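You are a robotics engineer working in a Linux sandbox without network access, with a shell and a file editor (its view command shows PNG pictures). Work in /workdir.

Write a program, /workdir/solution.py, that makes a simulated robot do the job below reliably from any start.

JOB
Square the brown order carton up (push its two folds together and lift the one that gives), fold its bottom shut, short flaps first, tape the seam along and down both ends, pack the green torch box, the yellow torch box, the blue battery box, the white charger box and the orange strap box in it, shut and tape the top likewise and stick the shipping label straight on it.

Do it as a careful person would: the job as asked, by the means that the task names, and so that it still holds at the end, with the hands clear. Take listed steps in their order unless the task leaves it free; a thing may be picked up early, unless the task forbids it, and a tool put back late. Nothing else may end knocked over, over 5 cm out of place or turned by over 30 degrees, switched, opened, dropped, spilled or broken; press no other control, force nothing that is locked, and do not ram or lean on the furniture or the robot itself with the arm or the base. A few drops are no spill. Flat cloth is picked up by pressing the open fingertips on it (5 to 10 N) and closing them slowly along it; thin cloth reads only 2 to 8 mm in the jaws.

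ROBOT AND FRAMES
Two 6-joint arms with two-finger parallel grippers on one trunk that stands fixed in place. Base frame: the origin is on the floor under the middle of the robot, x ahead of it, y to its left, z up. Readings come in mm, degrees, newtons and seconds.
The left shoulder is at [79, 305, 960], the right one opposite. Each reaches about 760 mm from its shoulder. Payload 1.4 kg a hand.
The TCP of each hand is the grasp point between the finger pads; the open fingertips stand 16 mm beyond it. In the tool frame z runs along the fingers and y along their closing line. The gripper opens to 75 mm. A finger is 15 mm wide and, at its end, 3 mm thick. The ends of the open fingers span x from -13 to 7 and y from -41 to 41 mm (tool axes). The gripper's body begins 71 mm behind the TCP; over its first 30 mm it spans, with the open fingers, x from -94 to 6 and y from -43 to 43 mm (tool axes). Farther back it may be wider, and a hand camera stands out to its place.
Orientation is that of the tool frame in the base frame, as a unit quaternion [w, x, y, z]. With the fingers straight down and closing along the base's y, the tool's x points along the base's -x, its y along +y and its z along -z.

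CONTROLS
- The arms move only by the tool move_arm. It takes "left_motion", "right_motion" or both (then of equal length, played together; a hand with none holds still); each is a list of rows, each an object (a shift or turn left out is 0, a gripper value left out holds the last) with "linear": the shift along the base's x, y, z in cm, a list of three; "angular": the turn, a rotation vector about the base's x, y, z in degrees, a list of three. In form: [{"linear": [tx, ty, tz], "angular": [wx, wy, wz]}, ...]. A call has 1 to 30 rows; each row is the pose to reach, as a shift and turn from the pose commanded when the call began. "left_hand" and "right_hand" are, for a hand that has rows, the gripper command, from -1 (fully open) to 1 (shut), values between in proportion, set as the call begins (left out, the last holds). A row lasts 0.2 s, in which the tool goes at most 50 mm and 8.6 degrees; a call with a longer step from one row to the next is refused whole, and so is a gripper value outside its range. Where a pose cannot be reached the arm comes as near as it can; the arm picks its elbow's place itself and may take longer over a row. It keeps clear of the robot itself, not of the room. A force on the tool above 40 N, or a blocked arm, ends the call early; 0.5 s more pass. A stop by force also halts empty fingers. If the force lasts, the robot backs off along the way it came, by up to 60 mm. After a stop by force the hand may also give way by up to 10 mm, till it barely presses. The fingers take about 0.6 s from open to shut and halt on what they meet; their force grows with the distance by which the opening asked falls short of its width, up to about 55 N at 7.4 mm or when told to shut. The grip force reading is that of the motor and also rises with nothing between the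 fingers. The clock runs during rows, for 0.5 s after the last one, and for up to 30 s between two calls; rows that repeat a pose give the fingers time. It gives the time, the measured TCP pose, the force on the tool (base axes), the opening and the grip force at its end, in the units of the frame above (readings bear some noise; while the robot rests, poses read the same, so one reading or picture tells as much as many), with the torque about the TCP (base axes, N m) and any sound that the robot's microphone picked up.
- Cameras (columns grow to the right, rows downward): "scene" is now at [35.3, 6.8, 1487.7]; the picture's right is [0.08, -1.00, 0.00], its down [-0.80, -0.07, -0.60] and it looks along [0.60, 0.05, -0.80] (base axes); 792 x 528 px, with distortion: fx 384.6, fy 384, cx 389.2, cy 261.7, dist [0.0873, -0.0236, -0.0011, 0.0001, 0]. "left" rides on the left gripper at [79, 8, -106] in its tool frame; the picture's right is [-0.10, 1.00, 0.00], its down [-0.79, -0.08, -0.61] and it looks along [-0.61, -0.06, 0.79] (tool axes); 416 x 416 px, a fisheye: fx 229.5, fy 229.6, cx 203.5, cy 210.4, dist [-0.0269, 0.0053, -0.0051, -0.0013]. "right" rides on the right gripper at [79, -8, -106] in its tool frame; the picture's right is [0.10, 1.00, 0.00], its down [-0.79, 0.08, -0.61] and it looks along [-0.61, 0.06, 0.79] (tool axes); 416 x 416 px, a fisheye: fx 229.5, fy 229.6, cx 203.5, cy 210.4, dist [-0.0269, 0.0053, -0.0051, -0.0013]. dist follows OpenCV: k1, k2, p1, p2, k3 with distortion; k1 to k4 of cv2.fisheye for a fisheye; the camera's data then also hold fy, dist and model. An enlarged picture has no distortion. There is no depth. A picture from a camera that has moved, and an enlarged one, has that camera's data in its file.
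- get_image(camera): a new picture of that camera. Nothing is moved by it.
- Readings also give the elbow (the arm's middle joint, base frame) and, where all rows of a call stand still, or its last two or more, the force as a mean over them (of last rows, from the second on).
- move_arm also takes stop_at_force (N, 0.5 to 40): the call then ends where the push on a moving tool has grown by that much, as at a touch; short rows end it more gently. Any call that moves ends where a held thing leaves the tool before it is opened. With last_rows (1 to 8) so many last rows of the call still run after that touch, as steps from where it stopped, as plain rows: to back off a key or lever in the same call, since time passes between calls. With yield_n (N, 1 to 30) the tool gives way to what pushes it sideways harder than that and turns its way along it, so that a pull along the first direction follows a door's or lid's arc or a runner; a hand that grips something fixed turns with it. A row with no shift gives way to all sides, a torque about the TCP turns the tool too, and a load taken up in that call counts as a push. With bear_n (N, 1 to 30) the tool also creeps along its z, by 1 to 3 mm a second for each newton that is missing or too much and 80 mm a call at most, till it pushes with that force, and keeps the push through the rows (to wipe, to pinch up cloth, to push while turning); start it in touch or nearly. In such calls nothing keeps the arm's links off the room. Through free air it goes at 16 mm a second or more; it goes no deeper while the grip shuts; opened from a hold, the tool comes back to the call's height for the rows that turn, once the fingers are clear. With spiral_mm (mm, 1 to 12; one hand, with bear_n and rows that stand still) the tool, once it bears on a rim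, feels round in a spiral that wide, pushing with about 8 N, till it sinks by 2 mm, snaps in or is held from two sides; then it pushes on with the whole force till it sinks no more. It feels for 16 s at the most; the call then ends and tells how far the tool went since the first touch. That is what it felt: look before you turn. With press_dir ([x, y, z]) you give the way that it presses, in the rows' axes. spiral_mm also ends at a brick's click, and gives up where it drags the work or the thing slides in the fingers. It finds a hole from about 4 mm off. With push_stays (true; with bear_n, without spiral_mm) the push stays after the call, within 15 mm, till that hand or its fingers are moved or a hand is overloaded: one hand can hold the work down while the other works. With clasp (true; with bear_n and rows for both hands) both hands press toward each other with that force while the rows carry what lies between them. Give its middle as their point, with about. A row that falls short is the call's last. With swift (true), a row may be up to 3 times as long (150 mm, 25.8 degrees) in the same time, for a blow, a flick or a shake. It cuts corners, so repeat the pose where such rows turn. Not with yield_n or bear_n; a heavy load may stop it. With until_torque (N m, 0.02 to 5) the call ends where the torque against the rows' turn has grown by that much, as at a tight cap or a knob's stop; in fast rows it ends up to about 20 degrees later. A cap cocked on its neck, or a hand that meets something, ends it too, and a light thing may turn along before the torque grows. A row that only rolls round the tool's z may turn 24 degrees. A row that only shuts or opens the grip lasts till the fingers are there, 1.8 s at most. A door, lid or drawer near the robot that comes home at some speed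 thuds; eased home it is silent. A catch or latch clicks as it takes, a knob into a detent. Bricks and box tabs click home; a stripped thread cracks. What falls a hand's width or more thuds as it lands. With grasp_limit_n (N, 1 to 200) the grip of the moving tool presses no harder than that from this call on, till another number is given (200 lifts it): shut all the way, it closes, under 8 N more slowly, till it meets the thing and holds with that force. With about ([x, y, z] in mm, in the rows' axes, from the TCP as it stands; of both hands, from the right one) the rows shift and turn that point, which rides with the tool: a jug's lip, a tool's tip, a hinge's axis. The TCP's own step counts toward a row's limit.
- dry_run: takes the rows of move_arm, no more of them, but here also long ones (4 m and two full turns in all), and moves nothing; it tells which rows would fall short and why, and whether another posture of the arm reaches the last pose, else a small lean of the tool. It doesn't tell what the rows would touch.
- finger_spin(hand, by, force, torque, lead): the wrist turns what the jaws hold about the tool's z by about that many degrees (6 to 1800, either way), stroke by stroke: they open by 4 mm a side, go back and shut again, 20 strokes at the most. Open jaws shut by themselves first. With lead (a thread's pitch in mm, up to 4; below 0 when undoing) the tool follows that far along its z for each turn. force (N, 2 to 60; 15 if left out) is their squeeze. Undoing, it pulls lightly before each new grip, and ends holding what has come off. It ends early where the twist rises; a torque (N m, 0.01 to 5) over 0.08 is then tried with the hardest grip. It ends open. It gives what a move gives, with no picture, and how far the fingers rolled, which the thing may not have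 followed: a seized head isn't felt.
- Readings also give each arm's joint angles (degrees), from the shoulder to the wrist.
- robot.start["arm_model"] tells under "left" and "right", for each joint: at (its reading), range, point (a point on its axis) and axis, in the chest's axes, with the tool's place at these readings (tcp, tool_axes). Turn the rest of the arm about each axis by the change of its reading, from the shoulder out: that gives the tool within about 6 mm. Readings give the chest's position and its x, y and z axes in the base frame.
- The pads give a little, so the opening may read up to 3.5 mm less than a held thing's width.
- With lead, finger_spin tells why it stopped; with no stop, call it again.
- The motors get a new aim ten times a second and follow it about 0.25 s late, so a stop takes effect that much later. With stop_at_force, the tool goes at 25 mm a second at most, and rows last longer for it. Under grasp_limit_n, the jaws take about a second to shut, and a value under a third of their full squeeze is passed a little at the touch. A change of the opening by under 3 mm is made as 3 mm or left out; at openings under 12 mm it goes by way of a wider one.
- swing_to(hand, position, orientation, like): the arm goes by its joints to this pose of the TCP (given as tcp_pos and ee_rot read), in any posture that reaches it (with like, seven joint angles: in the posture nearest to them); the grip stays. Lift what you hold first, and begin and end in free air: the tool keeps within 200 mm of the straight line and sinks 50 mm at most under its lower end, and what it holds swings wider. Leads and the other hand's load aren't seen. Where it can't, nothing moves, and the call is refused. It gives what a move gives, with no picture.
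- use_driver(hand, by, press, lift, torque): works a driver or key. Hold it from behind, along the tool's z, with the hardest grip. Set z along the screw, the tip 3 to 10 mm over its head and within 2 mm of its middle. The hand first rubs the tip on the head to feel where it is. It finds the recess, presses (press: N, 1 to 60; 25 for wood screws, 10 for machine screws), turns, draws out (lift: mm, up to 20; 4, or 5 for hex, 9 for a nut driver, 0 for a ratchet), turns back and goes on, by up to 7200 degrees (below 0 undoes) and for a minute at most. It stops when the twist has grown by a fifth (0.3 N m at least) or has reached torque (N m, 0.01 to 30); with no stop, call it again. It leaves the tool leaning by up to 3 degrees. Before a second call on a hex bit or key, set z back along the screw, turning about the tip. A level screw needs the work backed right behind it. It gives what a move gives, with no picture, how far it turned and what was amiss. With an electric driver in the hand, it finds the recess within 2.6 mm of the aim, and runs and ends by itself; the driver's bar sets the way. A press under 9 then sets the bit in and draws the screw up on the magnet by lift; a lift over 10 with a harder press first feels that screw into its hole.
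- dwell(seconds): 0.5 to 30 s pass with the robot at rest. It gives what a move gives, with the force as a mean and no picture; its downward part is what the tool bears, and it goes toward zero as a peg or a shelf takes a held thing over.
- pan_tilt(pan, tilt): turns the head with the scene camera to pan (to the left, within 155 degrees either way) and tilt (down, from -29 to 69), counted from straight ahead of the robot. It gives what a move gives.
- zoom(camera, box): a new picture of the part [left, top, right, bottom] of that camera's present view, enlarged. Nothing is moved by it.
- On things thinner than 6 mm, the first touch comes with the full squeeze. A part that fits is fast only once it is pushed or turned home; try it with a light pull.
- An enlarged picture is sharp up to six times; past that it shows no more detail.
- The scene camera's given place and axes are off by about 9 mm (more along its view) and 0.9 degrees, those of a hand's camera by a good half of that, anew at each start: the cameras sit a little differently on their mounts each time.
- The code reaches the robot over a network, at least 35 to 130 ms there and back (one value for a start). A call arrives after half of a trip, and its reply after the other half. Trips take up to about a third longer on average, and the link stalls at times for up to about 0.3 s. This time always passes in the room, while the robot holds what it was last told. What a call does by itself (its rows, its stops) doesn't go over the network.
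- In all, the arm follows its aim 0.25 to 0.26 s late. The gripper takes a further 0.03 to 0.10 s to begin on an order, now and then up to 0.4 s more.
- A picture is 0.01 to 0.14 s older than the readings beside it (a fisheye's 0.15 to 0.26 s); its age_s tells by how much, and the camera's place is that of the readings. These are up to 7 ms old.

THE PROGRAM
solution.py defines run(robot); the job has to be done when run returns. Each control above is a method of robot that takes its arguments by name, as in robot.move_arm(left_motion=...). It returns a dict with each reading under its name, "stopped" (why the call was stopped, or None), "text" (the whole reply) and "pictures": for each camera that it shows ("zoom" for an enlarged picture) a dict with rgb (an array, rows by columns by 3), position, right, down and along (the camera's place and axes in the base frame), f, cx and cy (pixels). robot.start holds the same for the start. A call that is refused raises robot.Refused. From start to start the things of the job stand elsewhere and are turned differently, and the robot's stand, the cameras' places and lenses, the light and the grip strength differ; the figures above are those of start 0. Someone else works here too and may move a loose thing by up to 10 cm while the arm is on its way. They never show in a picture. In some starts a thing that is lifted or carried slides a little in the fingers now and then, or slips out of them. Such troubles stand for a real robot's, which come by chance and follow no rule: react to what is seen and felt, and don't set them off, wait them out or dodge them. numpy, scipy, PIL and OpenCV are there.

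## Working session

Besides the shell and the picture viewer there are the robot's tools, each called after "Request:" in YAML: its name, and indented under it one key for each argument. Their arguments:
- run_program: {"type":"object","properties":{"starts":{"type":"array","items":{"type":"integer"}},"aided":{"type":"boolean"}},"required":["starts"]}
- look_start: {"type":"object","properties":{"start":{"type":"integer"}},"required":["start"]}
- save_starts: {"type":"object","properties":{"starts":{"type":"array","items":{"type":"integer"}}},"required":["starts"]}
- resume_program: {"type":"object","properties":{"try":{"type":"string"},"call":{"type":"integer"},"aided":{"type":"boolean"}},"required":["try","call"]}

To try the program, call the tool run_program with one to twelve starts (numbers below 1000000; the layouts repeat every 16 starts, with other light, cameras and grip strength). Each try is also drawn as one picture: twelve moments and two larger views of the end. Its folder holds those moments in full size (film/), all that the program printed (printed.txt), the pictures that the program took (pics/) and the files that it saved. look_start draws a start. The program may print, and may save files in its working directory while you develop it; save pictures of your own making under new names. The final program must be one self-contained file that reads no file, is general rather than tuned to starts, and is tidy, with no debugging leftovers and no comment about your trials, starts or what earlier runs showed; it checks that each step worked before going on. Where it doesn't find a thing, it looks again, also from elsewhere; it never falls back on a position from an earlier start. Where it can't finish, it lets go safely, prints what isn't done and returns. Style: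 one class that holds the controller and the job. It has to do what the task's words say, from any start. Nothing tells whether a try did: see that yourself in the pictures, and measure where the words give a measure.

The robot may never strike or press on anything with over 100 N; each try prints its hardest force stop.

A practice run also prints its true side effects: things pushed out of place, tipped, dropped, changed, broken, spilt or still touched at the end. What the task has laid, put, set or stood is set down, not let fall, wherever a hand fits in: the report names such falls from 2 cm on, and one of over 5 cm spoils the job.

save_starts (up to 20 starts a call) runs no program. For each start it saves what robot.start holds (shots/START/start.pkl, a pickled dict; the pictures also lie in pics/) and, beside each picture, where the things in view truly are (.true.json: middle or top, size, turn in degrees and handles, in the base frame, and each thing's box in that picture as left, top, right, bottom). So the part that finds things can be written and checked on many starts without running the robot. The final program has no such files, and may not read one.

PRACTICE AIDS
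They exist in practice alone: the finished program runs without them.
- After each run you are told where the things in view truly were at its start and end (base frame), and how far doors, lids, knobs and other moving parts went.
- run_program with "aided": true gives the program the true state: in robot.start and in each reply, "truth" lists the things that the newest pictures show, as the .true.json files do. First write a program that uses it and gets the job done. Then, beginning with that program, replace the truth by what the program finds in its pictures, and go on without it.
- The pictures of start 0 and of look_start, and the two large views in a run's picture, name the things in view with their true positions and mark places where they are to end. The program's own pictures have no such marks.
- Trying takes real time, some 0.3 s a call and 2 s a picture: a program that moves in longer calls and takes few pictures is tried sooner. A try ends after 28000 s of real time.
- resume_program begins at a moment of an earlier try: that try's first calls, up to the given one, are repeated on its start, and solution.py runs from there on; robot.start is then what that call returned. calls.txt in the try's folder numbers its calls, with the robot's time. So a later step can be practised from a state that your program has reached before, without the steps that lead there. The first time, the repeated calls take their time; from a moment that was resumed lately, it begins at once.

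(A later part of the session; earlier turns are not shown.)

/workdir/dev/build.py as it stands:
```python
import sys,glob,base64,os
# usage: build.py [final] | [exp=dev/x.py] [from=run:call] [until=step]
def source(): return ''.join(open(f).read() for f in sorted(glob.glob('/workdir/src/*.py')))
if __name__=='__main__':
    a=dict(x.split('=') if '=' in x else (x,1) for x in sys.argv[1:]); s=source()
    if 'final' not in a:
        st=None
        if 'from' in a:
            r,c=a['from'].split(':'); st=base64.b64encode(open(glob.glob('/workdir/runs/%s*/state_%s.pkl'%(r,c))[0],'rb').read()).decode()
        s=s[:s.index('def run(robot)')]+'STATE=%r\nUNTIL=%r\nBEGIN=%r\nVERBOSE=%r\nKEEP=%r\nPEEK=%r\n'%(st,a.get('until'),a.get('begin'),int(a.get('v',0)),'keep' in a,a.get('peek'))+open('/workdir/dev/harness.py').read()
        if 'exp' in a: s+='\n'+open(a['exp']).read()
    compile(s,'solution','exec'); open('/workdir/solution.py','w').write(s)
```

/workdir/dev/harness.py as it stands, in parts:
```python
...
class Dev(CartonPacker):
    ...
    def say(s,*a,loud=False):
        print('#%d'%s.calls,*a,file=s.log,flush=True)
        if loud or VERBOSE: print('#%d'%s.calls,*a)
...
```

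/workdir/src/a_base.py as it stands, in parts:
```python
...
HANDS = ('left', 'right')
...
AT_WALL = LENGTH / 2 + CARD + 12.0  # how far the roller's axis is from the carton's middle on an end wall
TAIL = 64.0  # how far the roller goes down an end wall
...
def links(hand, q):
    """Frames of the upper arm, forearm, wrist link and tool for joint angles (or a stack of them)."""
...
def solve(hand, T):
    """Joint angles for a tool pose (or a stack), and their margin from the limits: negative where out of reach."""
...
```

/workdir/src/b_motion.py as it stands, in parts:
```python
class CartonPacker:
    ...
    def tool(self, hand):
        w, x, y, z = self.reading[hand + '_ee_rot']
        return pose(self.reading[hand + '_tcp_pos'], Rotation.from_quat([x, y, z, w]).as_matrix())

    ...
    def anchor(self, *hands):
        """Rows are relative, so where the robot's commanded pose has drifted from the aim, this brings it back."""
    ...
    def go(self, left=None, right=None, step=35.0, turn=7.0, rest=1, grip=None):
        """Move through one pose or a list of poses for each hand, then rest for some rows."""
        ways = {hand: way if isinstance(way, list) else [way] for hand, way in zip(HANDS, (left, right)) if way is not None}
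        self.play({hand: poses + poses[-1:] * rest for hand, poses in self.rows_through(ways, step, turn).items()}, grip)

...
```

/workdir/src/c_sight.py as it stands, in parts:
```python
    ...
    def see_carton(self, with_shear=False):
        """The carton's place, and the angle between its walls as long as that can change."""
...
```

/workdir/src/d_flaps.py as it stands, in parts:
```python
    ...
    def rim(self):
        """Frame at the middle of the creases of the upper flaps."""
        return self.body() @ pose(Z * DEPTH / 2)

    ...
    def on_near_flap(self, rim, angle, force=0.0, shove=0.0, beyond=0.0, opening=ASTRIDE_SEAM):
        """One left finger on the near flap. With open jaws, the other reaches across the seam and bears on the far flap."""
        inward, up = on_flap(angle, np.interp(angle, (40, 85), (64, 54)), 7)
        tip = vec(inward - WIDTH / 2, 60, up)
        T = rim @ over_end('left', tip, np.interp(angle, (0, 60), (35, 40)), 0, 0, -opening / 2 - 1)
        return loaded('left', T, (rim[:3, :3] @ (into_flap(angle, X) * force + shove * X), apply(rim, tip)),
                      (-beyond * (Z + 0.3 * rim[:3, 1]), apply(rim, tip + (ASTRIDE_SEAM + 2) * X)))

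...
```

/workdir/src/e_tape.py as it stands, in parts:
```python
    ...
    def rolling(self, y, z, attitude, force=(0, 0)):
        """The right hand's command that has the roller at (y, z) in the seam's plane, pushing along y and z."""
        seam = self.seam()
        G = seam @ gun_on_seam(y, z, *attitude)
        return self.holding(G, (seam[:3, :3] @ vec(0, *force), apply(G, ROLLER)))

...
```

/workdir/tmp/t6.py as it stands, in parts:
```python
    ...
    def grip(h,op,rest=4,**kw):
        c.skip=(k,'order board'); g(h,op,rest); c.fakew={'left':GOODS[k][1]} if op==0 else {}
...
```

```bash
cd /workdir && sed -n 200,420p src/a_base.py
```

```text
                     ((-60, 0, 70), (-60, 0, 245), 38), ((-60, -15, 245), (-60, 15, 245), 36)),
              strung(((0, 0, 0), (0, 0, 74), 30), ((-65, 0, 74), (0, 0, 74), 30)))
UPPER_BEADS = len(LINK_BEADS[0]) + 8  # upper arm and elbow: these stay clear of the bench
TRUNK = [solid(pose(), (-110, 0, 900), (280, 400, 1400)), solid(pose(), (0, 0, 435), (330, 560, 870))]


def links(hand, q):
    """Frames of the upper arm, forearm, wrist link and tool for joint angles (or a stack of them)."""
    sign = -SIDE[hand]
    q = np.moveaxis(np.asarray(q, float), -1, 0)
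    upper = pose((60, -300 * sign, 960), rot(Z, sign * q[0])) @ pose((20, 0, 0), rot(Y, q[1]))
    fore = upper @ pose((0, 0, 264), rot(Y, q[2]))
    wrist = fore @ pose((-60, 0, 245), rot(Y, q[3]))
    tool = wrist @ pose((0, 0, 74), rot(X, sign * (q[4] - 90)) @ rot(Z, sign * q[5])) @ pose(WRIST_TO_TCP)
    return upper, fore, wrist, tool


def forward(hand, q):
    return links(hand, q)[3]


def solve(hand, T):
    """Joint angles for a tool pose (or a stack), and their margin from the limits: negative where out of reach."""
    sign = -SIDE[hand]
    T = np.asarray(T)
    R = T[..., :3, :3]
    wrist = T[..., :3, 3] - R @ WRIST_TO_TCP - (60, -300 * sign, 960)
    yaw = np.arctan2(wrist[..., 1], wrist[..., 0])
    M = rot(Z, -np.degrees(yaw)) @ R
    lean = -np.arcsin(np.clip(M[..., 1, 2], -1, 1))
    pitch = (np.arctan2(M[..., 0, 2], M[..., 2, 2]) + 1.2) % (2 * np.pi) - 1.2
    roll = np.arctan2(M[..., 1, 0], M[..., 1, 1])
    radius = np.hypot(wrist[..., 0], wrist[..., 1])
    out, up = radius - 20 - 74 * np.sin(pitch), wrist[..., 2] - 74 * np.cos(pitch)
    upper, fore, span = 264.0, np.hypot(60, 245), np.hypot(out, up)
    bend = np.arccos(np.clip((span ** 2 - upper ** 2 - fore ** 2) / (2 * upper * fore), -1, 1))
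    shoulder = np.arctan2(out, up) - np.arctan2(fore * np.sin(bend), upper + fore * np.cos(bend))
    elbow = bend + np.arctan2(60, 245)
    q = np.degrees(np.stack([sign * yaw, shoulder, elbow, pitch - shoulder - elbow, np.pi / 2 + sign * lean, sign * roll], -1))
    margin = np.minimum(q - JOINT_LOW, JOINT_HIGH - q).min(-1)
    return q, np.minimum(np.minimum(margin, 0.7 * (upper + fore - span)), 0.5 * (radius - 30))


def jacobian(hand, q, point):
    """Joint torques (N m) per newton pushed at a point."""
    upper, fore, wrist, tool = links(hand, q)
    sign, hub = -SIDE[hand], apply(wrist, (0, 0, 74))
    axes = [sign * Z, upper[:3, 1], upper[:3, 1], upper[:3, 1], sign * wrist[:3, 0], sign * tool[:3, 2]]
    pivots = [vec(60, -300 * sign, 960), upper[:3, 3], fore[:3, 3], wrist[:3, 3], hub, hub]
    return np.cross(axes, point - np.array(pivots)) / 1000


def loaded(hand, T, *pushes):
    """The pose to command so that the soft arm rests at T while it exerts each (force, point)."""
    q, margin = solve(hand, T)
    if margin < -5:
        return T
    torques = sum(jacobian(hand, q, point) @ force for force, point in pushes)
    return forward(hand, q + np.degrees(torques / JOINT_STIFFNESS))


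def within_reach(hand, T, axis):
    """The pose, turned about an axis through the TCP by as little as brings it within reach."""
    poses = pose(T[:3, 3], rot(axis, np.arange(0, 40, 2)) @ T[:3, :3])
    return poses[np.minimum(solve(hand, poses)[1], 6).argmax()]


def reachable(hand, T):
    """The pose itself or, beyond a joint's limit, the least lean of it that keeps the fingertips in place."""
    def miss(q):
        P = forward(hand, q)
        return np.concatenate([apply(P, (0, 0, 12)) - apply(T, (0, 0, 12)), 0.5 * to_rotvec(P[:3, :3] @ T[:3, :3].T)])

    q, margin = solve(hand, T)
    if margin >= 0:
        return T
    low = np.maximum(JOINT_LOW, (-180, -180, 20, -180, 0, -180))
    nearest = least_squares(miss, q.clip(low + 1, JOINT_HIGH - 1), bounds=(low + 0.1, JOINT_HIGH - 0.1))
    if np.linalg.norm(nearest.fun) > 10:
        raise RuntimeError(f'the {hand} arm does not reach that far')
    return forward(hand, nearest.x)


def hand_beads(hand, opening):
    camera = (85, 8 * SIDE[hand], -118)
    parts = [((-44, 0, -170), (-44, 0, -95), 31), ((-20, -20, -80), (-20, 20, -80), 27), ((-68, -20, -80), (-68, 20, -80), 27),
             ((-90, 0, -112), (-90, 0, -112), 22), (camera, camera, 24), ((15, 0, -118), (55, 0, -118), 14)]
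    for side in (1, -1):
        for back, z, out, radius in ((-72, -55, 10, 15), (-38, -33, 6, 12), (-20, -12, 3, 8), (0, 9, 1, 6)):
            y = side * (opening / 2 + out)
            parts.append(((back, y, z), (7 - radius, y, z), radius))
    return strung(*parts)


def at_tip(tip, R, x=-3.0, y=0.0):
    """Tool pose that has the given point of its fingertips at tip."""
    return pose(tip - R @ vec(x, y, 16), R)


# ---------------------------------------------------------------- the things

def carton_solids(body, shear, upper, lower):
    """Walls and flaps. body is at the middle of the walls, with z along the tube and y along its length."""
    across, along = WIDTH / 2 * np.sin(np.radians(shear)), WIDTH / 2 * np.cos(np.radians(shear))
    walls = ((level(-across, along, 180, 0), LENGTH, DEPTH), (level(across, -along, 0, 0), LENGTH, DEPTH),
             (level(0, LENGTH / 2, shear, 0), WIDTH, DEPTH - 8), (level(0, -LENGTH / 2, shear + 180, 0), WIDTH, DEPTH - 8))
    solids = []
    for (wall, span, depth), up, down in zip(walls, upper, lower):
        wall = body @ wall @ pose((CARD / 2, 0, 0))
        solids.append(solid(wall, (0, 0, 0), (CARD, span + CARD, depth)))
        for end, angle in ((1, up), (-1, down)):
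            hinge = wall @ pose((0, 0, end * depth / 2), rot(Y, -end * angle))
            solids.append(solid(hinge, (0, 0, end * FLAP / 2), (CARD, span - 3, FLAP)))
    return solids


def on_flap(angle, reach, off=5.0):
    """How far inward and upward of its crease a point lies that is just off a flap's outer face."""
    sin, cos = np.sin(np.radians(angle)), np.cos(np.radians(angle))
    return reach * sin - off * cos, reach * cos + off * sin


def into_flap(angle, inward):
    return inward * np.cos(np.radians(angle)) - Z * np.sin(np.radians(angle))


def over_end(hand, tip, pitch, slew, roll=0.0, across=0.0):
    """A hand that points in over its end of the carton; tip lies `across` from its jaws' middle, toward the far side."""
    side = SIDE[hand]
    return at_tip(tip, rot(Z, side * slew) @ rot(X, side * pitch) @ rot(Y, roll) @ frame(-side * Y, -Z), 5, side * across)


def gun_on_seam(y, z, lean, slew, tilt):
    """The gun with its roller at (y, z), leaning ahead along the seam."""
    R = rot(Z, slew) @ rot(Y, tilt) @ rot(X, -lean) @ frame(-X, -Z)
    return pose(vec(0, y, z) - R @ ROLLER, R)


def handle_grip(slant=None):
    """The tool's pose in the gun's frame: the plain grip, or the reversed one for taping with the fingers at a slant."""
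    return pose((-52, -17, -6), rot(Y, -15) @ DOWN if slant is None else rot(Y, slant) @ frame(-Z, X))


def gun_solids(G):
    return [solid(G, (35, 8.5, 0), (108, 62, 58)), solid(G, (35, 8.5, 0), (62, 108, 58)),
            solid(G, (-87, -17, 0), (134, 26, 30)), solid(G, (115, -38, 0), (80, 50, 56))]


def disc(x, y, radius, *heights):
    angles = np.radians(np.arange(0, 360, 15))
    return np.array([(x + radius * np.cos(angle), y + radius * np.sin(angle), z) for z in heights for angle in angles])


def gun_red_parts(G):
    return [apply(G, disc(35, 8.5, 36, 27))] + corners([solid(G, (-87, -17, 0), (130, 21, 26))])


def gun_layers(G, from_behind):
    """What is red or tape on the gun; that with its side plate, which mirrors the tape; what is red; and the bare roller."""
    roll, red = apply(G, disc(35, 8.5, 53, -23, 26)), gun_red_parts(G)
    strip = apply(G, np.vstack([disc(*ROLLER[:2], 12, -23), disc(*ROLLER[:2], 12, 24)[9:20], [(72, 46, -23), (72, 46, 24)]]))
    plate = apply(G, [(141, -52, -27), (-25, -29, -27), (-25, 20, -27), (70, 20, -27)])
    if from_behind:
        return [[roll, *red], [roll, plate, *red], red, [apply(G, disc(*ROLLER[:2], 10, -24, 25))]]
    return [[roll, strip, *red], [roll, strip, plate, *red], red, [apply(G, disc(*ROLLER[:2], 11, 25))]]


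GUN_BEADS = strung(((-140, -17, 0), (-20, -17, 0), 17), ((35, 8.5, 0), (35, 8.5, 0), 56), ((70, -30, 0), (118, -40, 0), 30),
                   ((141.5, -50.5, -15), (141.5, -50.5, 15), 13))


def box_grip(size, offset=0.0, lean=0.0, tilt=0.0):
    """The tool's pose in the frame of a box that it holds by its sides, offset from the box's middle."""
    length, _, height = size
    top = pose((-offset, 0, height / 2), rot(X, tilt))
    depth = 28 + 0.45 * abs(tilt) if length > 100 else 11
    return top @ at_tip(-depth * Z, rot(Y, lean) @ frame(-Z, X))


def box_beads(size):
    length, width, height = size
    radius = 0.6 * height
    x, y = length / 2 - 0.7 * radius, max(0, width / 2 - 0.8 * radius)
    return strung(((-x, -y, 0), (x, -y, 0), radius), ((-x, y, 0), (x, y, 0), radius))


def box_layers(T, size, eye):
    """A printed box as seen from eye: the coloured part of its top, its dark bands, the coloured parts of its sides."""
    length, width, height = size
    eye = apply(inverse(T), eye)
    x, y, _ = np.sign(eye) * size / 2
    bands, sides = [solid(T, (0, -0.375 * width, height / 2), (length, width / 4, 0))], []
    if abs(eye[0]) > length / 2:
        sides.append(solid(T, (x, 0, 0), (0, width, height)))
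    if abs(eye[1]) > width / 2:
        sides.append(solid(T, (0, y, height / 8), (length, 0, 0.75 * height)))
        bands.append(solid(T, (0, y, -0.375 * height), (length, 0, height / 4)))
    return [corners([solid(T, (0, width / 8, height / 2), (length, 0.75 * width, 0))]), corners(bands), corners(sides)]


def label_parts(L, profile):
    edges = [apply(L, [(x, side * LABEL_SIZE[1] / 2, z) for side in (1, -1)]) for x, z in profile]
    return [np.vstack(pair) for pair in zip(edges, edges[1:])]


def sign_solid(foot):
    """The instruction card, which leans back from its foot."""
    return solid(foot @ pose(R=rot(Y, 35)), (0, 0, 150), (2, 424, 300))


# ---------------------------------------------------------------- pictures

def project(view, points):
    d = np.asarray(points, float) - view['position']
    x, y, z = d @ view['right'], d @ view['down'], d @ view['along']
    k = view.get('dist')
    if view.get('model') == 'fisheye':
        r = np.hypot(x, y) + 1e-9
        t = np.arctan2(r, z)
        scale = t * np.polyval([*k[::-1], 1], t * t) / r
        x, y = x * scale, y * scale
```

```bash
cd /workdir && cat > dev/e96.py <<'E'
def main(c):
    def attempt(att):
        W=-AT_WALL
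        c.go(right=c.rolling(W-30,-TAIL,att),step=15)
        try:
            T=c.rolling(W,-TAIL,att,(6.5,0))
            c.go(right=[c.rolling(W,-TAIL,att),T],turn=4,step=8,rest=4)
            q=solve('right',c.tool('right'))[0]
            c.say(att,'ok',q.round(),solve('right',T)[0].round(),links('right',q)[2][:3,3],loud=True)
        except RuntimeError as e:
            q=solve('right',c.tool('right'))[0]
            c.say(att,'BLOCKED',q.round(),solve('right',T)[0].round(),loud=True)
            c.go(right=c.rolling(W-30,-TAIL,att),step=15)
            c.go(left=[c.on_near_flap(c.rim(), 90), c.on_near_flap(c.rim(), 90, 8, beyond=8)], step=12, rest=2); c.see_carton()
        c.go(right=c.rolling(W-30,-TAIL,att),step=15)
    for att in ((-10,9,5),(-10,6,5),(-10,3,5),(-10,0,0),(-10,0,10),(-20,0,5),(0,0,5),(-10,0,5)): attempt(att)
E
python3 dev/build.py exp=dev/e96.py from=148_start61:185
```

```text
(no output)
```

Request:
resume_program:
  try: "148_start61"
  call: 185
  aided: true

```text
start 61: the program ran to its end; ended at 311 s after 9 calls; force stops 0; side effects: od gun is still touched; od carton back bottom is still touched; od carton front bottom is still touched; picture: runs/151_start61/film.png
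truly, at the start (base frame, mm): green torch box middle [682.0, 429.0, 776.0], turned -109.0 degrees; brown order carton inside top [452.0, 130.0, 833.0], turned -95.0 degrees; yellow torch box middle [597.0, 459.0, 776.0], turned -109.0 degrees; blue battery box middle [539.0, 534.0, 759.0], turned -109.0 degrees; white charger box middle [505.0, 436.0, 765.0], turned -109.0 degrees; orange strap box middle [456.0, 508.0, 760.0], turned -109.0 degrees; shipping label middle [628.0, -420.0, 823.0], turned -91.0 degrees; brown order carton back bottom flap middle [386.0, -45.0, 752.0], turned to 0.0 degrees (shut 90.0, open 0.0); brown order carton right bottom flap middle [387.0, -80.0, 745.0], turned to -0.0 degrees (shut 90.0, open 0.0); brown order carton front bottom flap middle [401.0, 134.0, 742.0], turned to 0.0 degrees (shut 90.0, open 0.0); brown order carton left bottom flap middle [407.0, 169.0, 749.0], turned to 0.0 degrees (shut 90.0, open 0.0); brown order carton back wall middle [480.0, -52.0, 752.0], turned to 178.0 degrees (shut 90.0, open 0.0); brown order carton left wall middle [497.0, 162.0, 749.0], turned to 2.0 degrees (shut 90.0, open 0.0); brown order carton back top flap middle [573.0, -60.0, 752.0], turned to 0.0 degrees (shut 90.0, open 0.0); brown order carton front top flap middle [588.0, 119.0, 742.0], turned to 0.0 degrees (shut 90.0, open 0.0); brown order carton left top flap middle [587.0, 155.0, 749.0], turned to 0.0 degrees (shut 90.0, open 0.0)
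truly, at the end (base frame, mm): brown order carton middle [359.0, 18.0, 879.0], turned -96.0 degrees; green torch box middle [682.0, 429.0, 776.0], turned -109.0 degrees; brown order carton inside top [450.0, 9.0, 921.0], turned -96.0 degrees; yellow torch box middle [597.0, 459.0, 776.0], turned -109.0 degrees; blue battery box middle [539.0, 534.0, 759.0], turned -109.0 degrees; white charger box middle [505.0, 436.0, 765.0], turned -109.0 degrees; shipping label middle [628.0, -420.0, 823.0], turned -91.0 degrees; brown order carton left bottom flap middle [460.0, 93.0, 924.0], turned to 89.2 degrees (shut 90.0, open 0.0); brown order carton front bottom flap middle [400.0, 14.0, 948.0], turned to 62.8 degrees (shut 90.0, open 0.0); brown order carton back bottom flap middle [502.0, 10.0, 947.0], turned to 64.0 degrees (shut 90.0, open 0.0); red tape gun middle [442.0, -236.0, 911.0], turned 169.0 degrees; brown order carton left wall middle [463.0, 139.0, 879.0], turned to 91.9 degrees (shut 90.0, open 0.0); brown order carton right bottom flap middle [441.0, -68.0, 924.0], turned to 89.1 degrees (shut 90.0, open 0.0); brown order carton right wall middle [438.0, -114.0, 879.0], turned to 91.9 degrees (shut 90.0, open 0.0); brown order carton back wall middle [542.0, 6.0, 879.0], turned to 88.1 degrees (shut 90.0, open 0.0); brown order carton left top flap middle [463.0, 139.0, 789.0], turned to -0.0 degrees (shut 90.0, open 0.0)
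truly, parts that move: brown order carton back bottom flap turns from 90 (shut) to 0 (open) degrees: 0 at the start, 0 to 90.3 on the way, 64 at the end; brown order carton right bottom flap turns from 90 (shut) to 0 (open) degrees: -0 at the start, -0 to 90 on the way, 89.1 at the end; brown order carton front bottom flap turns from 90 (shut) to 0 (open) degrees: 0 at the start, 0 to 90.3 on the way, 62.8 at the end; brown order carton left bottom flap turns from 90 (shut) to 0 (open) degrees: 0 at the start, 0 to 90 on the way, 89.2 at the end; brown order carton back wall turns from 90 (shut) to 0 (open) degrees: 178 at the start, 88 to 178 on the way, 88.1 at the end; brown order carton left wall turns from 90 (shut) to 0 (open) degrees: 2 at the start, 2 to 92 on the way, 91.9 at the end; brown order carton back top flap turns from 90 (shut) to 0 (open) degrees: 0 at the start, 0 to 0 on the way, 0 at the end; brown order carton front top flap turns from 90 (shut) to 0 (open) degrees: 0 at the start, 0 to 1.7 on the way, 1.7 at the end
#187 ! attempt:2219<main:2228 ['stopped in row 13 (right hand): the arm was blocked; the commanded pose is now the measured one']
#189 (-10, 9, 5) BLOCKED [ 23.  -6. 152. -52. 112.   8.] [ 25.  -9. 147. -70. 108.  15.]
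#190 ! attempt:2225<main:2228 ['stopped in row 7 (right hand): the arm was blocked; the commanded pose is now the measured one']
#192 FAILED RuntimeError('stopped in row 7 (right hand): the arm was blocked; the commanded pose is now the measured one') play:687<play:2123<go:736<attempt:2225<main:2228<run:2184
#192 END step 5 t=308 cpu=0
```

View /workdir/runs/151_start61/film.png

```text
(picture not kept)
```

```bash
cd /workdir && tail -8 runs/151_start61/calls.txt | cut -c1-330; cut -c1-200 runs/151_start61/log.txt
```

```text
187 302.1 s move_arm
188 302.9 s swing_to
189 303.8 s swing_to
190 306.2 s move_arm
191 307.1 s swing_to
192 308.0 s swing_to
193 308.1 s get_image
194 310.9 s pan_tilt
#186 attempt:2216<main:2228 r p [ 465.5 -218.8 1062.2] lag [-2.2 -0.4 41.1] F [ 0.8  0.6 -4.7] w 21.8 q [ 17 -10 152 -61 106   8]
#187 ! attempt:2219<main:2228 ['stopped in row 13 (right hand): the arm was blocked; the commanded pose is now the measured one']
#189 (-10, 9, 5) BLOCKED [ 23.  -6. 152. -52. 112.   8.] [ 25.  -9. 147. -70. 108.  15.]
#190 ! attempt:2225<main:2228 ['stopped in row 7 (right hand): the arm was blocked; the commanded pose is now the measured one']
#192 FAILED RuntimeError('stopped in row 7 (right hand): the arm was blocked; the commanded pose is now the measured one') play:687<play:2123<go:736<attempt:2225<main:2228<run:2184
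#192 END step 5 t=308 cpu=0
```

```bash
cd /workdir && for r in runs/147_start* runs/138_start5*; do echo -n "$(basename $r) "; grep -A6 "travel:[0-9]*<tape_right_end" $r/log.txt | grep -E " r p " | head -2 | sed -E 's/.* r p //; s/F \[[^]]*\]//; s/  +/ /g' | tr '\n' '|'; echo; done | cut -c1-230; grep -l "was blocked" runs/1[0-9][0-9]_*/log.txt | wc -l; grep -h "was blocked" runs/1[0-4][0-9]_*/log.txt | grep '!' | sed -E 's/^#[0-9]+ //; s/row [0-9]+//; s/; the comm.*//' | sort | uniq -c | sort -rn | head -20 | cut -c1-200
```

```text
147_start49 [ 473.8 -263.4 1067.9] lag [-1.2 -1.7 41.3] w 21.7 q [ 8 -11 151 -59 99 8]|[ 461.6 -212.8 1062.8] lag [-6.4 28.8 55.6] w 21.7 q [ 20 -10 152 -62 111 8]|
147_start51 [ 481.4 -262.4 1066.1] lag [-3.9 -0.2 42.4] w 21.8 q [ 9 -9 150 -61 101 8]|[ 467.2 -211.7 1060.6] lag [-5.8 28.7 56.8] w 21.8 q [ 20 -8 151 -64 112 7]|
147_start53 [ 494.9 -251.7 1064.7] lag [-0.5 0.2 43.9] w 21.8 q [ 8 -6 147 -61 97 9]|[ 483.7 -192. 1056.6] lag [-7.4 34.9 58.5] w 21.8 q [ 21 -3 148 -65 110 7]|
147_start54 [ 483.7 -242.3 1065.1] lag [-2.3 1.1 41.8] w 21.8 q [ 13 -7 149 -62 107 7]|[ 483.2 -188. 1058. ] lag [-3.6 33.2 64.2] w 21.8 q [ 23 -6 143 -50 115 9]|
147_start57 [ 503. -257.3 1068.3] lag [-1.9 0.5 41.1] w 21.7 q [ 6 -4 146 -62 94 9]|[ 492.5 -203.2 1057.6] lag [-8.7 34. 52.5] w 21.7 q [ 17 -2 147 -66 105 8]|
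147_start58 [ 509.2 -223.6 1064.4] lag [-3.3 -0.2 46.3] w 21.8 q [ 12 -1 143 -62 99 9]|[ 494.7 -159.9 1060.9] lag [-10.1 33.7 60.9] w 21.8 q [ 25 1 142 -64 112 8]|
147_start60 [ 495.2 -260.6 1067.5] lag [ 0.8 -0.9 42. ] w 21.8 q [ 7 -6 147 -62 96 9]|[ 492.8 -204.5 1058.6] lag [-7.1 32.2 58.3] w 21.8 q [ 18 -2 146 -65 108 8]|
147_start61 [ 455.5 -250. 1065.8] lag [-1.6 -0.2 38.1] w 21.8 q [ 16 -14 153 -60 114 7]|[ 450.6 -248.8 1064.6] lag [-3.1 0.7 39. ] w 21.8 q [ 17 -15 154 -60 115 6]|
147_start64 [ 502.2 -253.7 1067. ] lag [-2.1 0.1 43.3] w 22.0 q [ 8 -4 145 -61 98 9]|[ 495. -189.7 1061.8] lag [-8.8 30.4 58.7] w 22.0 q [ 21 -1 144 -63 110 8]|
147_start67 [ 472.8 -263.9 1066. ] lag [-2.9 -0.8 40.6] w 21.7 q [ 10 -11 151 -60 103 8]|[ 461.7 -212.8 1061. ] lag [-5. 29.9 56.7] w 21.7 q [ 21 -9 152 -64 114 7]|
138_start50 [ 475. -212.5 1064.6] lag [-2.4 -0.5 42.7] w 21.8 q [ 17 -8 149 -61 104 8]|[ 458.6 -149. 1064.1] lag [-8.8 27. 60. ] w 21.8 q [ 30 -5 148 -64 117 7]|
138_start51 
138_start52 [ 466.9 -260.8 1066.1] lag [-1.5 1.2 41.5] w 21.8 q [ 10 -13 153 -60 103 8]|[ 453.2 -215.3 1056.3] lag [-6.5 31.7 56.9] w 21.8 q [ 21 -10 154 -65 114 6]|
138_start53 [ 423.8 -249.1 1063.7] lag [-1.8 1.1 39.7] w 21.8 q [ 18 -23 159 -57 114 7]|[ 429. -191.7 1056.1] lag [-4.8 31.3 63.8] w 21.8 q [ 31 -12 155 -65 127 4]|
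138_start55 [ 475.2 -256.7 1064.5] lag [-2.6 1. 44.2] w 21.7 q [ 8 -11 151 -59 97 9]|[ 455.1 -209. 1055.8] lag [-7.1 32.7 56.4] w 21.7 q [ 20 -11 154 -63 109 7]|
138_start56 [ 463.8 -264.1 1069.2] lag [-1. -0.6 40. ] w 21.8 q [ 8 -14 153 -59 100 8]|[ 435.6 -221. 1060.6] lag [-9. 27.4 53.2] w 21.8 q [ 22 -10 160 -76 114 4]|
138_start58 [ 510.8 -222.7 1066.2] lag [-2.5 -0.6 46.2] w 21.8 q [ 8 -2 143 -60 89 11]|[ 494.5 -160. 1061.1] lag [-12. 34.4 53.8] w 21.8 q [ 21 0 143 -63 102 9]|
138_start59 [ 458.1 -255.8 1064.8] lag [-2.3 1.2 41.5] w 21.8 q [ 11 -14 154 -60 103 8]|[ 442. -208.5 1052.8] lag [-7. 33.9 59.2] w 21.8 q [ 23 -12 156 -65 115 5]|
9
      4 ! roll:1569<_roll:2193 ['stopped in  (right hand): the arm was blocked
      3 ! squeeze:1093<pop:1105 ['stopped in  (right hand): the arm was blocked (hand on something outside)
      1 ! squeeze:1975<main:1980 ['stopped in  (right hand): the arm was blocked
      1 ! squeeze:1975<main:1977 ['stopped in  (right hand): the arm was blocked (hand on something outside)
      1 ! squeeze:1064<pop:1070 ['stopped in  (right hand): the arm was blocked (hand on something outside)
      1 ! main:2216 ['stopped in  (right hand): the arm was blocked
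```

```bash
cd /workdir && cut -c1-200 runs/148_start61/log.txt | grep -v "^#[0-9]* zoom" | head -24; echo; cut -c1-200 runs/149_start61/log.txt | grep -v "^#[0-9]* zoom"| head -30; tail -25 runs/149_start61/solution.py
```

```text
#180 roll:1569<_roll:2193 r p [ 453.5 -212.8 1060.2] lag [ 0.3  0.9 37.3] F [-0.8 -1.5 -4.3] w 21.8 q [ 25  -9 152 -63 123   5]
#180 ROLL (-160.5, -64.0) () -> [   1.6 -158.7  -61.3] []
#181 () (array([   1.6, -158.7,  -61.3]), False) [ 0.3  0.9 37.3] [ 2.8 -6.3  0.2] [ 0.1 -1.2 -1.6 -4.1 -0.1 -0.1] [-0.8, -1.5, -4.3] ([360.0, 18.0, 879.0], -96.0, 90) [-12.4  24.4 -50.7]
#182 roll:1569<_roll:2193 r p [ 456.1 -193.1 1061.3] lag [-0.3  1.3 34.8] F [-1.4 -1.3 -3.6] w 21.8 q [ 29  -7 150 -64 127   5]
#182 ROLL (-140.5, -64.0) () -> [   1.8 -138.   -59.9] []
#183 () (array([   1.8, -138. ,  -59.9]), False) [-0.3  1.3 34.8] [ 2.9 -6.1  0.2] [ 0.2 -0.9 -1.3 -4.8 -0.2 -0.4] [-1.4, -1.3, -3.6] ([360.0, 18.0, 879.0], -96.0, 90) [-12.4  24.4 -50.7]
#184 roll:1569<_roll:2193 r p [ 456.9 -188.3 1064.4] lag [-1.9  6.  40.2] F [-0.3 -1.4 -3.5] w 21.8 q [ 29  -6 149 -65 126   5]
#184 ROLL (-140.5, -64.0) (2, 0) -> [   3.8 -129.4  -55.4] []
#185 ((2, 0),) (array([   3.8, -129.4,  -55.4]), False) [-1.9  6.  40.2] [ 4.7 -7.   1.7] [ 0.3 -1.5 -1.3 -4.8 -1.2  1.3] [-0.3, -1.4, -3.5] ([360.0, 18.0, 879.0], -96.0, 90) [-12.4  24.4 -50.7]
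#186 ! roll:1569<_roll:2193 ['stopped in row 4 (right hand): the arm was blocked; the commanded pose is now the measured one']
#188 FAILED RuntimeError('stopped in row 4 (right hand): the arm was blocked; the commanded pose is now the measured one') play:687<play:2123<go:736<roll:1569<_roll:2193<main:2216
#188 END step 5 t=301 cpu=1

#186 main:2216 r p [ 456.9 -187.7 1064.3] lag [-2.1  6.7 41.7] F [-0.3 -1.4 -3.6] w 21.8 q [ 29  -6 149 -65 126   5]
#186 2.3 [-2.1  6.7 41.7] [ 29.4  -7.9 148.  -70.1 124.8   7.1] [ 29.1  -6.4   0.  149.4 -65.1 126.1   5.3] [-0.3, -1.4, -3.6] [-0.24, -0.01, 0.05] [52.1, -305.1, 1222.1]
#187 main:2216 r p [ 456.9 -187.6 1064.5] lag [-2.3  8.1 42.8] F [-0.7 -0.7 -5.1] w 21.8 q [ 29  -6 149 -65 126   5]
#187 2.6 [-2.3  8.1 42.8] [ 29.5  -7.9 147.9 -70.2 124.6   7.4] [ 29.1  -6.4   0.  149.3 -65.  126.1   5.3] [-0.7, -0.7, -5.1] [-0.23, -0.08, 0.08] [52.1, -305.1, 1222.1]
#188 main:2216 r p [ 456.9 -187.2 1064.7] lag [-2.5  9.1 43.9] F [-0.3 -1.2 -3.1] w 21.8 q [ 29  -6 149 -65 126   5]
#188 2.9 [-2.5  9.1 43.9] [ 29.6  -7.9 147.9 -70.4 124.4   7.8] [ 29.1  -6.4   0.  149.3 -65.1 126.1   5.3] [-0.3, -1.2, -3.1] [-0.3, -0.06, 0.05] [52.1, -305.1, 1222.1]
#189 main:2216 r p [ 456.6 -187.1 1065. ] lag [-2.4 10.3 44.9] F [ 0.3 -1.9 -4.7] w 21.8 q [ 29  -7 149 -65 126   5]
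#189 3.2 [-2.4 10.3 44.9] [ 29.6  -7.9 147.8 -70.6 124.2   8.2] [ 29.1  -6.6   0.  149.3 -64.7 126.    5.4] [0.3, -1.9, -4.7] [-0.32, -0.07, 0.04] [50.9, -304.8, 1222.0]
#190 ! main:2216 ['stopped in row 1 (right hand): the arm was blocked; the commanded pose is now the measured one']
#192 FAILED RuntimeError('stopped in row 1 (right hand): the arm was blocked; the commanded pose is now the measured one') play:687<play:2123<go:736<main:2216<run:2184
#192 END step 5 t=303 cpu=0
Dev.roll=_roll
def _sight(s,*a,**k):
    CartonPacker.sight_gun(s,*a,**k); g=s.truth.get('red tape gun'); G=shifted(s.held_gun(),s.roller_error)
    s.say('ROLL sight',s.roller_error,g and g['call']==s.calls and ('centre err',G[:3,3]-g['centre'],g['yaw'],round(heading(G)),g['tilt'],round(float(np.degrees(np.arccos(G[2,2]))))))
Dev.sight_gun=_sight
def ends(c):
    """practice only: both hand cameras look at the end walls"""
    W=c.body(); goals={}
    for h,sd in SIDE.items():
        best=None
        for az,el,dist in itertools.product((20,35,50),(25,40),(230,270)):
            d=rot(Z,c.place[2]+sd*az)@vec(0,sd*np.cos(np.radians(el)),np.sin(np.radians(el))); wall=W[:3,3]+sd*125*rot(Z,c.place[2])@Y; eye=wall+dist*d
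            for roll in range(0,360,30):
                R=frame(-d,rot(d,roll)@Z)@frame(vec(-0.45,0,0.89),X).T; T=pose(eye-R@vec(79,0,-106),R); r=min(c.room(h,T[None],c.obstacles(),0)[0],30)-0.2*az
                if best is None or r>best[0]: best=(r,T)
        goals[h]=best[1]
    for h in HANDS:
        c.travel(**{h:goals[h]},grip={h:75}); c.call('get_image',camera=h); c.park(h)

def main(c):
    low=(-10,0,5)
    for f in (2.3,2.6,2.9,3.2,3.5,3.8,4.1,4.4,4.8,5.2,5.6,6,6.5):
        c.go(right=c.rolling(-AT_WALL,-TAIL,low,(f,0)),rest=0)
        c.say(f,c.lag('right'),solve('right',c.aim['right'])[0],np.array(c.reading['right_joint angles']),c.reading['right_ft_force'],c.reading['right_moment'],c.reading['right_elbow'],loud=True)
    c.go(right=c.aim['right'],rest=10)
```

```bash
cd /workdir && for r in runs/147_start* runs/138_start5*; do echo -n "$(basename $r) "; grep -A6 "travel:[0-9]*<tape_right_end" $r/log.txt | grep -E " r p " | head -2 | sed -E 's/.* lag/lag/; s/ w .*//; s/  +/ /g' | tr '\n' '|';  grep -A9 "travel:[0-9]*<tape_right_end" $r/log.txt | grep "ROLL (" | head -1 | sed -E 's/.*->//'; done | cut -c1-230
python3 - <<'E'
import re,glob,numpy as np
rows=[]
for f in glob.glob('/workdir/runs/1[34][0-9]_start*/log.txt'):
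    for l in open(f):
        m=re.match(r'#(\d+) (\S+) r p \[(.*?)\] lag \[(.*?)\] F \[(.*?)\]',l)
        if m:
            lag=np.array(m[4].split(),float);F=np.array(m[5].split(),float); rows.append((np.linalg.norm(lag),np.linalg.norm(F),m[2].split(':')[0]+'<'+m[2].split('<')[-1].split(':')[0],f.split('/')[3],m[1],lag,F))
big=[r for r in rows if r[0]>47]
big.sort(key=lambda r:r[1])
for r in big[:14]: print('%.0f %.1f'%r[:2],*r[2:])
free=[r for r in rows if r[2].startswith('travel')]
free.sort(key=lambda r:-r[0])
print()
for r in free[:6]: print('%.0f %.1f'%r[:2],*r[2:])
E
```

```text
147_start49 lag [-1.2 -1.7 41.3] F [ 1. 0.8 -4.5]|lag [-6.4 28.8 55.6] F [ 0. -5.7 -3.5]| [   2.  -132.4  -56.6] []
147_start51 lag [-3.9 -0.2 42.4] F [ 1.1 0.2 -3.8]|lag [-5.8 28.7 56.8] F [ 0.4 -6.4 -5. ]| [   1.3 -133.1  -57.2] []
147_start53 lag [-0.5 0.2 43.9] F [ 0.8 -0.7 -2.9]|lag [-7.4 34.9 58.5] F [-0.5 -6.3 -4.3]| [   0.3 -139.3  -60. ] []
147_start54 lag [-2.3 1.1 41.8] F [-1.4 0.2 -4.8]|lag [-3.6 33.2 64.2] F [-1. -5.7 -5.3]| [   0.8 -133.6  -58.9] []
147_start57 lag [-1.9 0.5 41.1] F [-0.9 -0.5 -3.6]|lag [-8.7 34. 52.5] F [ 0.3 -7.3 -4.2]| [   3.9 -137.7  -56.8] []
147_start58 lag [-3.3 -0.2 46.3] F [ 0.8 -0.6 -4.4]|lag [-10.1 33.7 60.9] F [ 0.4 -6.2 -3.8]| [   0.2 -137.1  -59.3] []
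147_start60 lag [ 0.8 -0.9 42. ] F [ 0.2 0.1 -2.4]|lag [-7.1 32.2 58.3] F [ 0.9 -6.4 -4.9]| [   0.9 -135.5  -60.3] []
147_start61 lag [-1.6 -0.2 38.1] F [ 1.8 -0.6 -4.9]|lag [-3.1 0.7 39. ] F [ 1.1 0.5 -4.2]|147_start64 lag [-2.1 0.1 43.3] F [-0.4 -0.2 -3.9]|lag [-8.8 30.4 58.7] F [ 0.7 -6.4 -4.4]| [   1.6 -132.8  -58.1] []
147_start67 lag [-2.9 -0.8 40.6] F [ 1.3 -0.6 -5. ]|lag [-5. 29.9 56.7] F [-0.6 -6.9 -3.8]| [   1.6 -134.2  -56.4] []
138_start50 lag [-2.4 -0.5 42.7] F [ 1.1 0.1 -4.5]|lag [-8.8 27. 60. ] F [ 0.5 -5.6 -4.8]| [   0.3 -131.5  -57.1] []
138_start51 138_start52 lag [-1.5 1.2 41.5] F [ 0.5 -0.2 -6.9]|lag [-6.5 31.7 56.9] F [-0.3 -5.9 -4.3]| [   3.6 -137.9  -58. ] []
138_start53 lag [-1.8 1.1 39.7] F [ 0.3 -0.1 -4.4]|lag [-4.8 31.3 63.8] F [-0.2 -5.9 -6.3]| [   0.1 -139.6  -61.3] []
138_start55 lag [-2.6 1. 44.2] F [ 0.6 -0.6 -4. ]|lag [-7.1 32.7 56.4] F [-0.1 -5.3 -4.4]| [   1.3 -140.2  -59.7] ['rip']
138_start56 lag [-1. -0.6 40. ] F [-0.1 -0.6 -3.5]|lag [-9. 27.4 53.2] F [ 1.5 -6.5 -4.8]| [   2.2 -138.5  -59.3] []
138_start58 lag [-2.5 -0.6 46.2] F [ 1.6 0.6 -4.8]|lag [-12. 34.4 53.8] F [-0.1 -4.9 -3.9]| [   1.4 -137.5  -58.9] []
138_start59 lag [-2.3 1.2 41.5] F [ 1.3 -0.3 -4.5]|lag [-7. 33.9 59.2] F [ 0.4 -8.3 -3.6]| [   2.9 -142.6  -61.1] ['rip']
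50 1.8 back_off<let_go 136_start18 166 [-8.2 -8.1 48.5] [0.5 1.4 1. ]
534 1.9 lay_gun<let_go 136_start18 184 [ -48.3 -487.7 -213. ] [-0.2  0.3 -1.9]
47 2.0 back_off<let_go 136_start18 170 [-8.2 -3.  46.4] [-0.9 -0.4  1.7]
553 2.0 grip<lay_gun 136_start18 183 [ -48.7 -488.5 -254.3] [1.5 0.3 1.3]
594 2.9 travel<lay_gun 136_start18 180 [ -25.6 -531.2 -264.3] [-0.8 -2.5  1.2]
49 3.0 push<fold_long_flap 138_start55 122 [-33.6 -16.2 -31.4] [-2.   0.9  2. ]
56 3.2 roll<_roll 137_start26 607 [ 30.9 -46.4  -6.1] [-3.  -0.5 -0.9]
50 3.3 back_off<let_go 136_start18 168 [-6.9 -4.7 48.8] [-0.7 -0.3  3.2]
61 3.7 push<fold_long_flap 138_start48 419 [-42.2 -19.1 -40.2] [-0.4  2.2  2.9]
51 3.7 push<fold_long_flap 147_start54 145 [-37.4 -14.6 -32.1] [2.8 1.1 2.2]
48 3.8 push<fold_long_flap 137_start26 119 [-34.3 -11.2 -31. ] [ 1.4 -0.1  3.5]
63 3.9 push<fold_long_flap 136_start16 119 [-50.9 -19.5 -32.1] [2.9 1.6 2. ]
53 3.9 back_off<let_go 138_start50 571 [ 0.9  0.8 53.1] [ 0.2 -1.  -3.8]
53 4.0 push<fold_long_flap 136_start18 112 [-38.4 -14.8 -33.7] [2.4 0.5 3.1]

693 5.2 travel<park 136_start18 187 [-297.7 -616.4 -105.5] [-0.3  5.2  0.6]
594 2.9 travel<lay_gun 136_start18 180 [ -25.6 -531.2 -264.3] [-0.8 -2.5  1.2]
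183 35.9 travel<lay_gun 136_start31 44 [ -90.7 -116.4 -108.6] [-14.6  17.   28. ]
47 4.0 travel<tape_right_end 137_start26 150 [-2.3 -1.3 46.7] [ 1.5  0.4 -3.7]
46 4.5 travel<tape_right_end 147_start58 164 [-3.3 -0.2 46.3] [ 0.8 -0.6 -4.4]
46 5.1 travel<tape_right_end 138_start58 156 [-2.5 -0.6 46.2] [ 1.6  0.6 -4.8]
```

```bash
cd /workdir && grep -nE " l p | ! |STEP|Trouble" runs/147_start61/log.txt | awk -F'#' '{split($2,a," "); if (a[1]>=100 && a[1]<=180) print $2}' | sed -E 's/ q \[.*//; s/p \[[^]]*\]//; s/  +/ /g' | cut -c1-130 | tail -32
cat > dev/e96.py <<'E'
def main(c):
    W=-AT_WALL; att=(-10,0,5)
    raw=c.robot.move_arm
    def again():
        c.go(right=c.rolling(W-30,-TAIL+15,att),step=15); c.go(right=c.rolling(W-30,-TAIL,att),step=15)
        c.go(left=[c.on_near_flap(c.rim(), 90), c.on_near_flap(c.rim(), 90, 8, beyond=8)], step=12, rest=2); c.see_carton()
    def attempt(tag,f):
        try:
            f(); c.say(tag,'ok',c.lag('right'),c.reading['right_ft_force'],c.tool('right')[:3,3],c.sounds[-3:],loud=True)
            c.go(right=c.rolling(W-30,-TAIL,att),step=15)
        except RuntimeError as e:
            c.say(tag,'BLOCKED',c.last['right_ft_force'],c.last['right_tcp_pos'],loud=True)
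            for _ in range(3):
                try: again(); break
                except RuntimeError: pass
    call=c.call
    def spy(control,**k):
        r=call(control,**k)
        if control=='move_arm': c.last={k:v for k,v in r.items() if k not in('pictures','truth')}
        return r
    c.call=spy
    def push(f=6.5,**k): c.go(right=[c.rolling(W,-TAIL,att),c.rolling(W,-TAIL,att,(f,0))],turn=4,step=8,rest=2)
    def bear():
        c.go(right=c.rolling(W,-TAIL,att,(1.5,0)),step=8)
        r=c.call('move_arm',right_motion=[{}]*10,bear_n=5,press_dir=[0,1,0]); print(r['text'][:900])
        if r['stopped']: c.aim={h:c.tool(h) for h in HANDS}; raise RuntimeError
        c.drift['right']=1; c.anchor('right')
    def both():
        c.go(left=c.aim['left'],right=[c.rolling(W,-TAIL,att),c.rolling(W,-TAIL,att,(6.5,0))],turn=4,step=8,rest=2)
    def opened():
        c.grip('left',66); push()
    def regrip():
        c.grip('right',0); push()
    attempt('plain',push); print(c.last['text'][:0])
    attempt('opened',opened); attempt('both',both); attempt('regrip',regrip); attempt('9N',lambda:push(9)); attempt('bear',bear)
E
python3 dev/build.py exp=dev/e96.py from=148_start61:185
```

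```text
100 spread_flaps:1383<fold_from_open:1434 l lag [-0.2 -0.4 9.6] F [ 4. -2. 1.9] w 0.0
102 travel:835<reach_for:1124 l lag [ 3.4 -0.3 7.4] F [-0.8 -1.4 -2.4] w 70.2
105 fold_short_flaps:1416<fold_from_open:1435 l lag [ 0.5 -1.3 1.1] F [-0.3 0.2 1.3] w 70.2
107 fold_short_flaps:1417<fold_from_open:1435 l lag [ -8.2 0.5 -16.3] F [-0.5 1.9 4. ] w 70.2
109 fold_short_flaps:1421<fold_from_open:1435 l lag [-16.3 4.8 -26.3] F [0.5 1.5 5.8] w 70.2
110 fold_short_flaps:1423<fold_from_open:1435 l lag [-12.7 6.6 -23.8] F [-1.3 -0.7 5.5] w 70.1
111 fold_short_flaps:1423<fold_from_open:1435 l lag [ -7.4 5.4 -16.2] F [0.8 0. 4. ] w 70.2
112 fold_short_flaps:1423<fold_from_open:1435 l lag [-13.3 4.8 -21.6] F [1.2 0.2 4.3] w 70.2
114 fold_from_open:1439<fold_flaps:1472 l lag [ -2.5 16.8 -36.9] F [-0.5 -2.5 6.9] w 45.4
115 grip:742<fold_from_open:1441 l lag [ -3.5 17.7 -38.6] F [-0.4 -1. 7.2] w 49.3
140 fold_from_open:1449<fold_flaps:1472 l lag [-2.6 -1.4 2.4] F [ 0. -0.6 -0.6] w 59.8
141 fold_flaps:1473<succeeds:2068 l lag [ 0.4 -0.9 -1.3] F [ 1. -1.3 0.4] w 59.7
142 push:1329<fold_long_flap:1340 l lag [17.9 6.1 -6.3] F [-3.4 -0.7 2.1] w 59.9
144 push:1329<fold_long_flap:1340 l lag [ 10.4 8.6 -21.2] F [-7. 0.8 2.8] w 59.8
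146 push:1329<fold_long_flap:1343 l lag [ -2.4 15.1 -33.1] F [-0.4 0.8 7.6] w 59.7
148 fold_flaps:1475<succeeds:2068 l lag [-12.5 22.6 -50.3] F [ 0.2 -0.1 12.6] w 59.7
150 STEP 5 tape the bottom t=256
165 Trouble ('the tape gun is not to be seen') locate:942<see_gun:1002<take_gun:1494<tape_seam:1712
168 STEP 5 tape the bottom t=270
180 ! roll:1569<_roll:2193 ['stopped in row 16 (right hand): the arm was blocked; the commanded pose is now the measured one']
```

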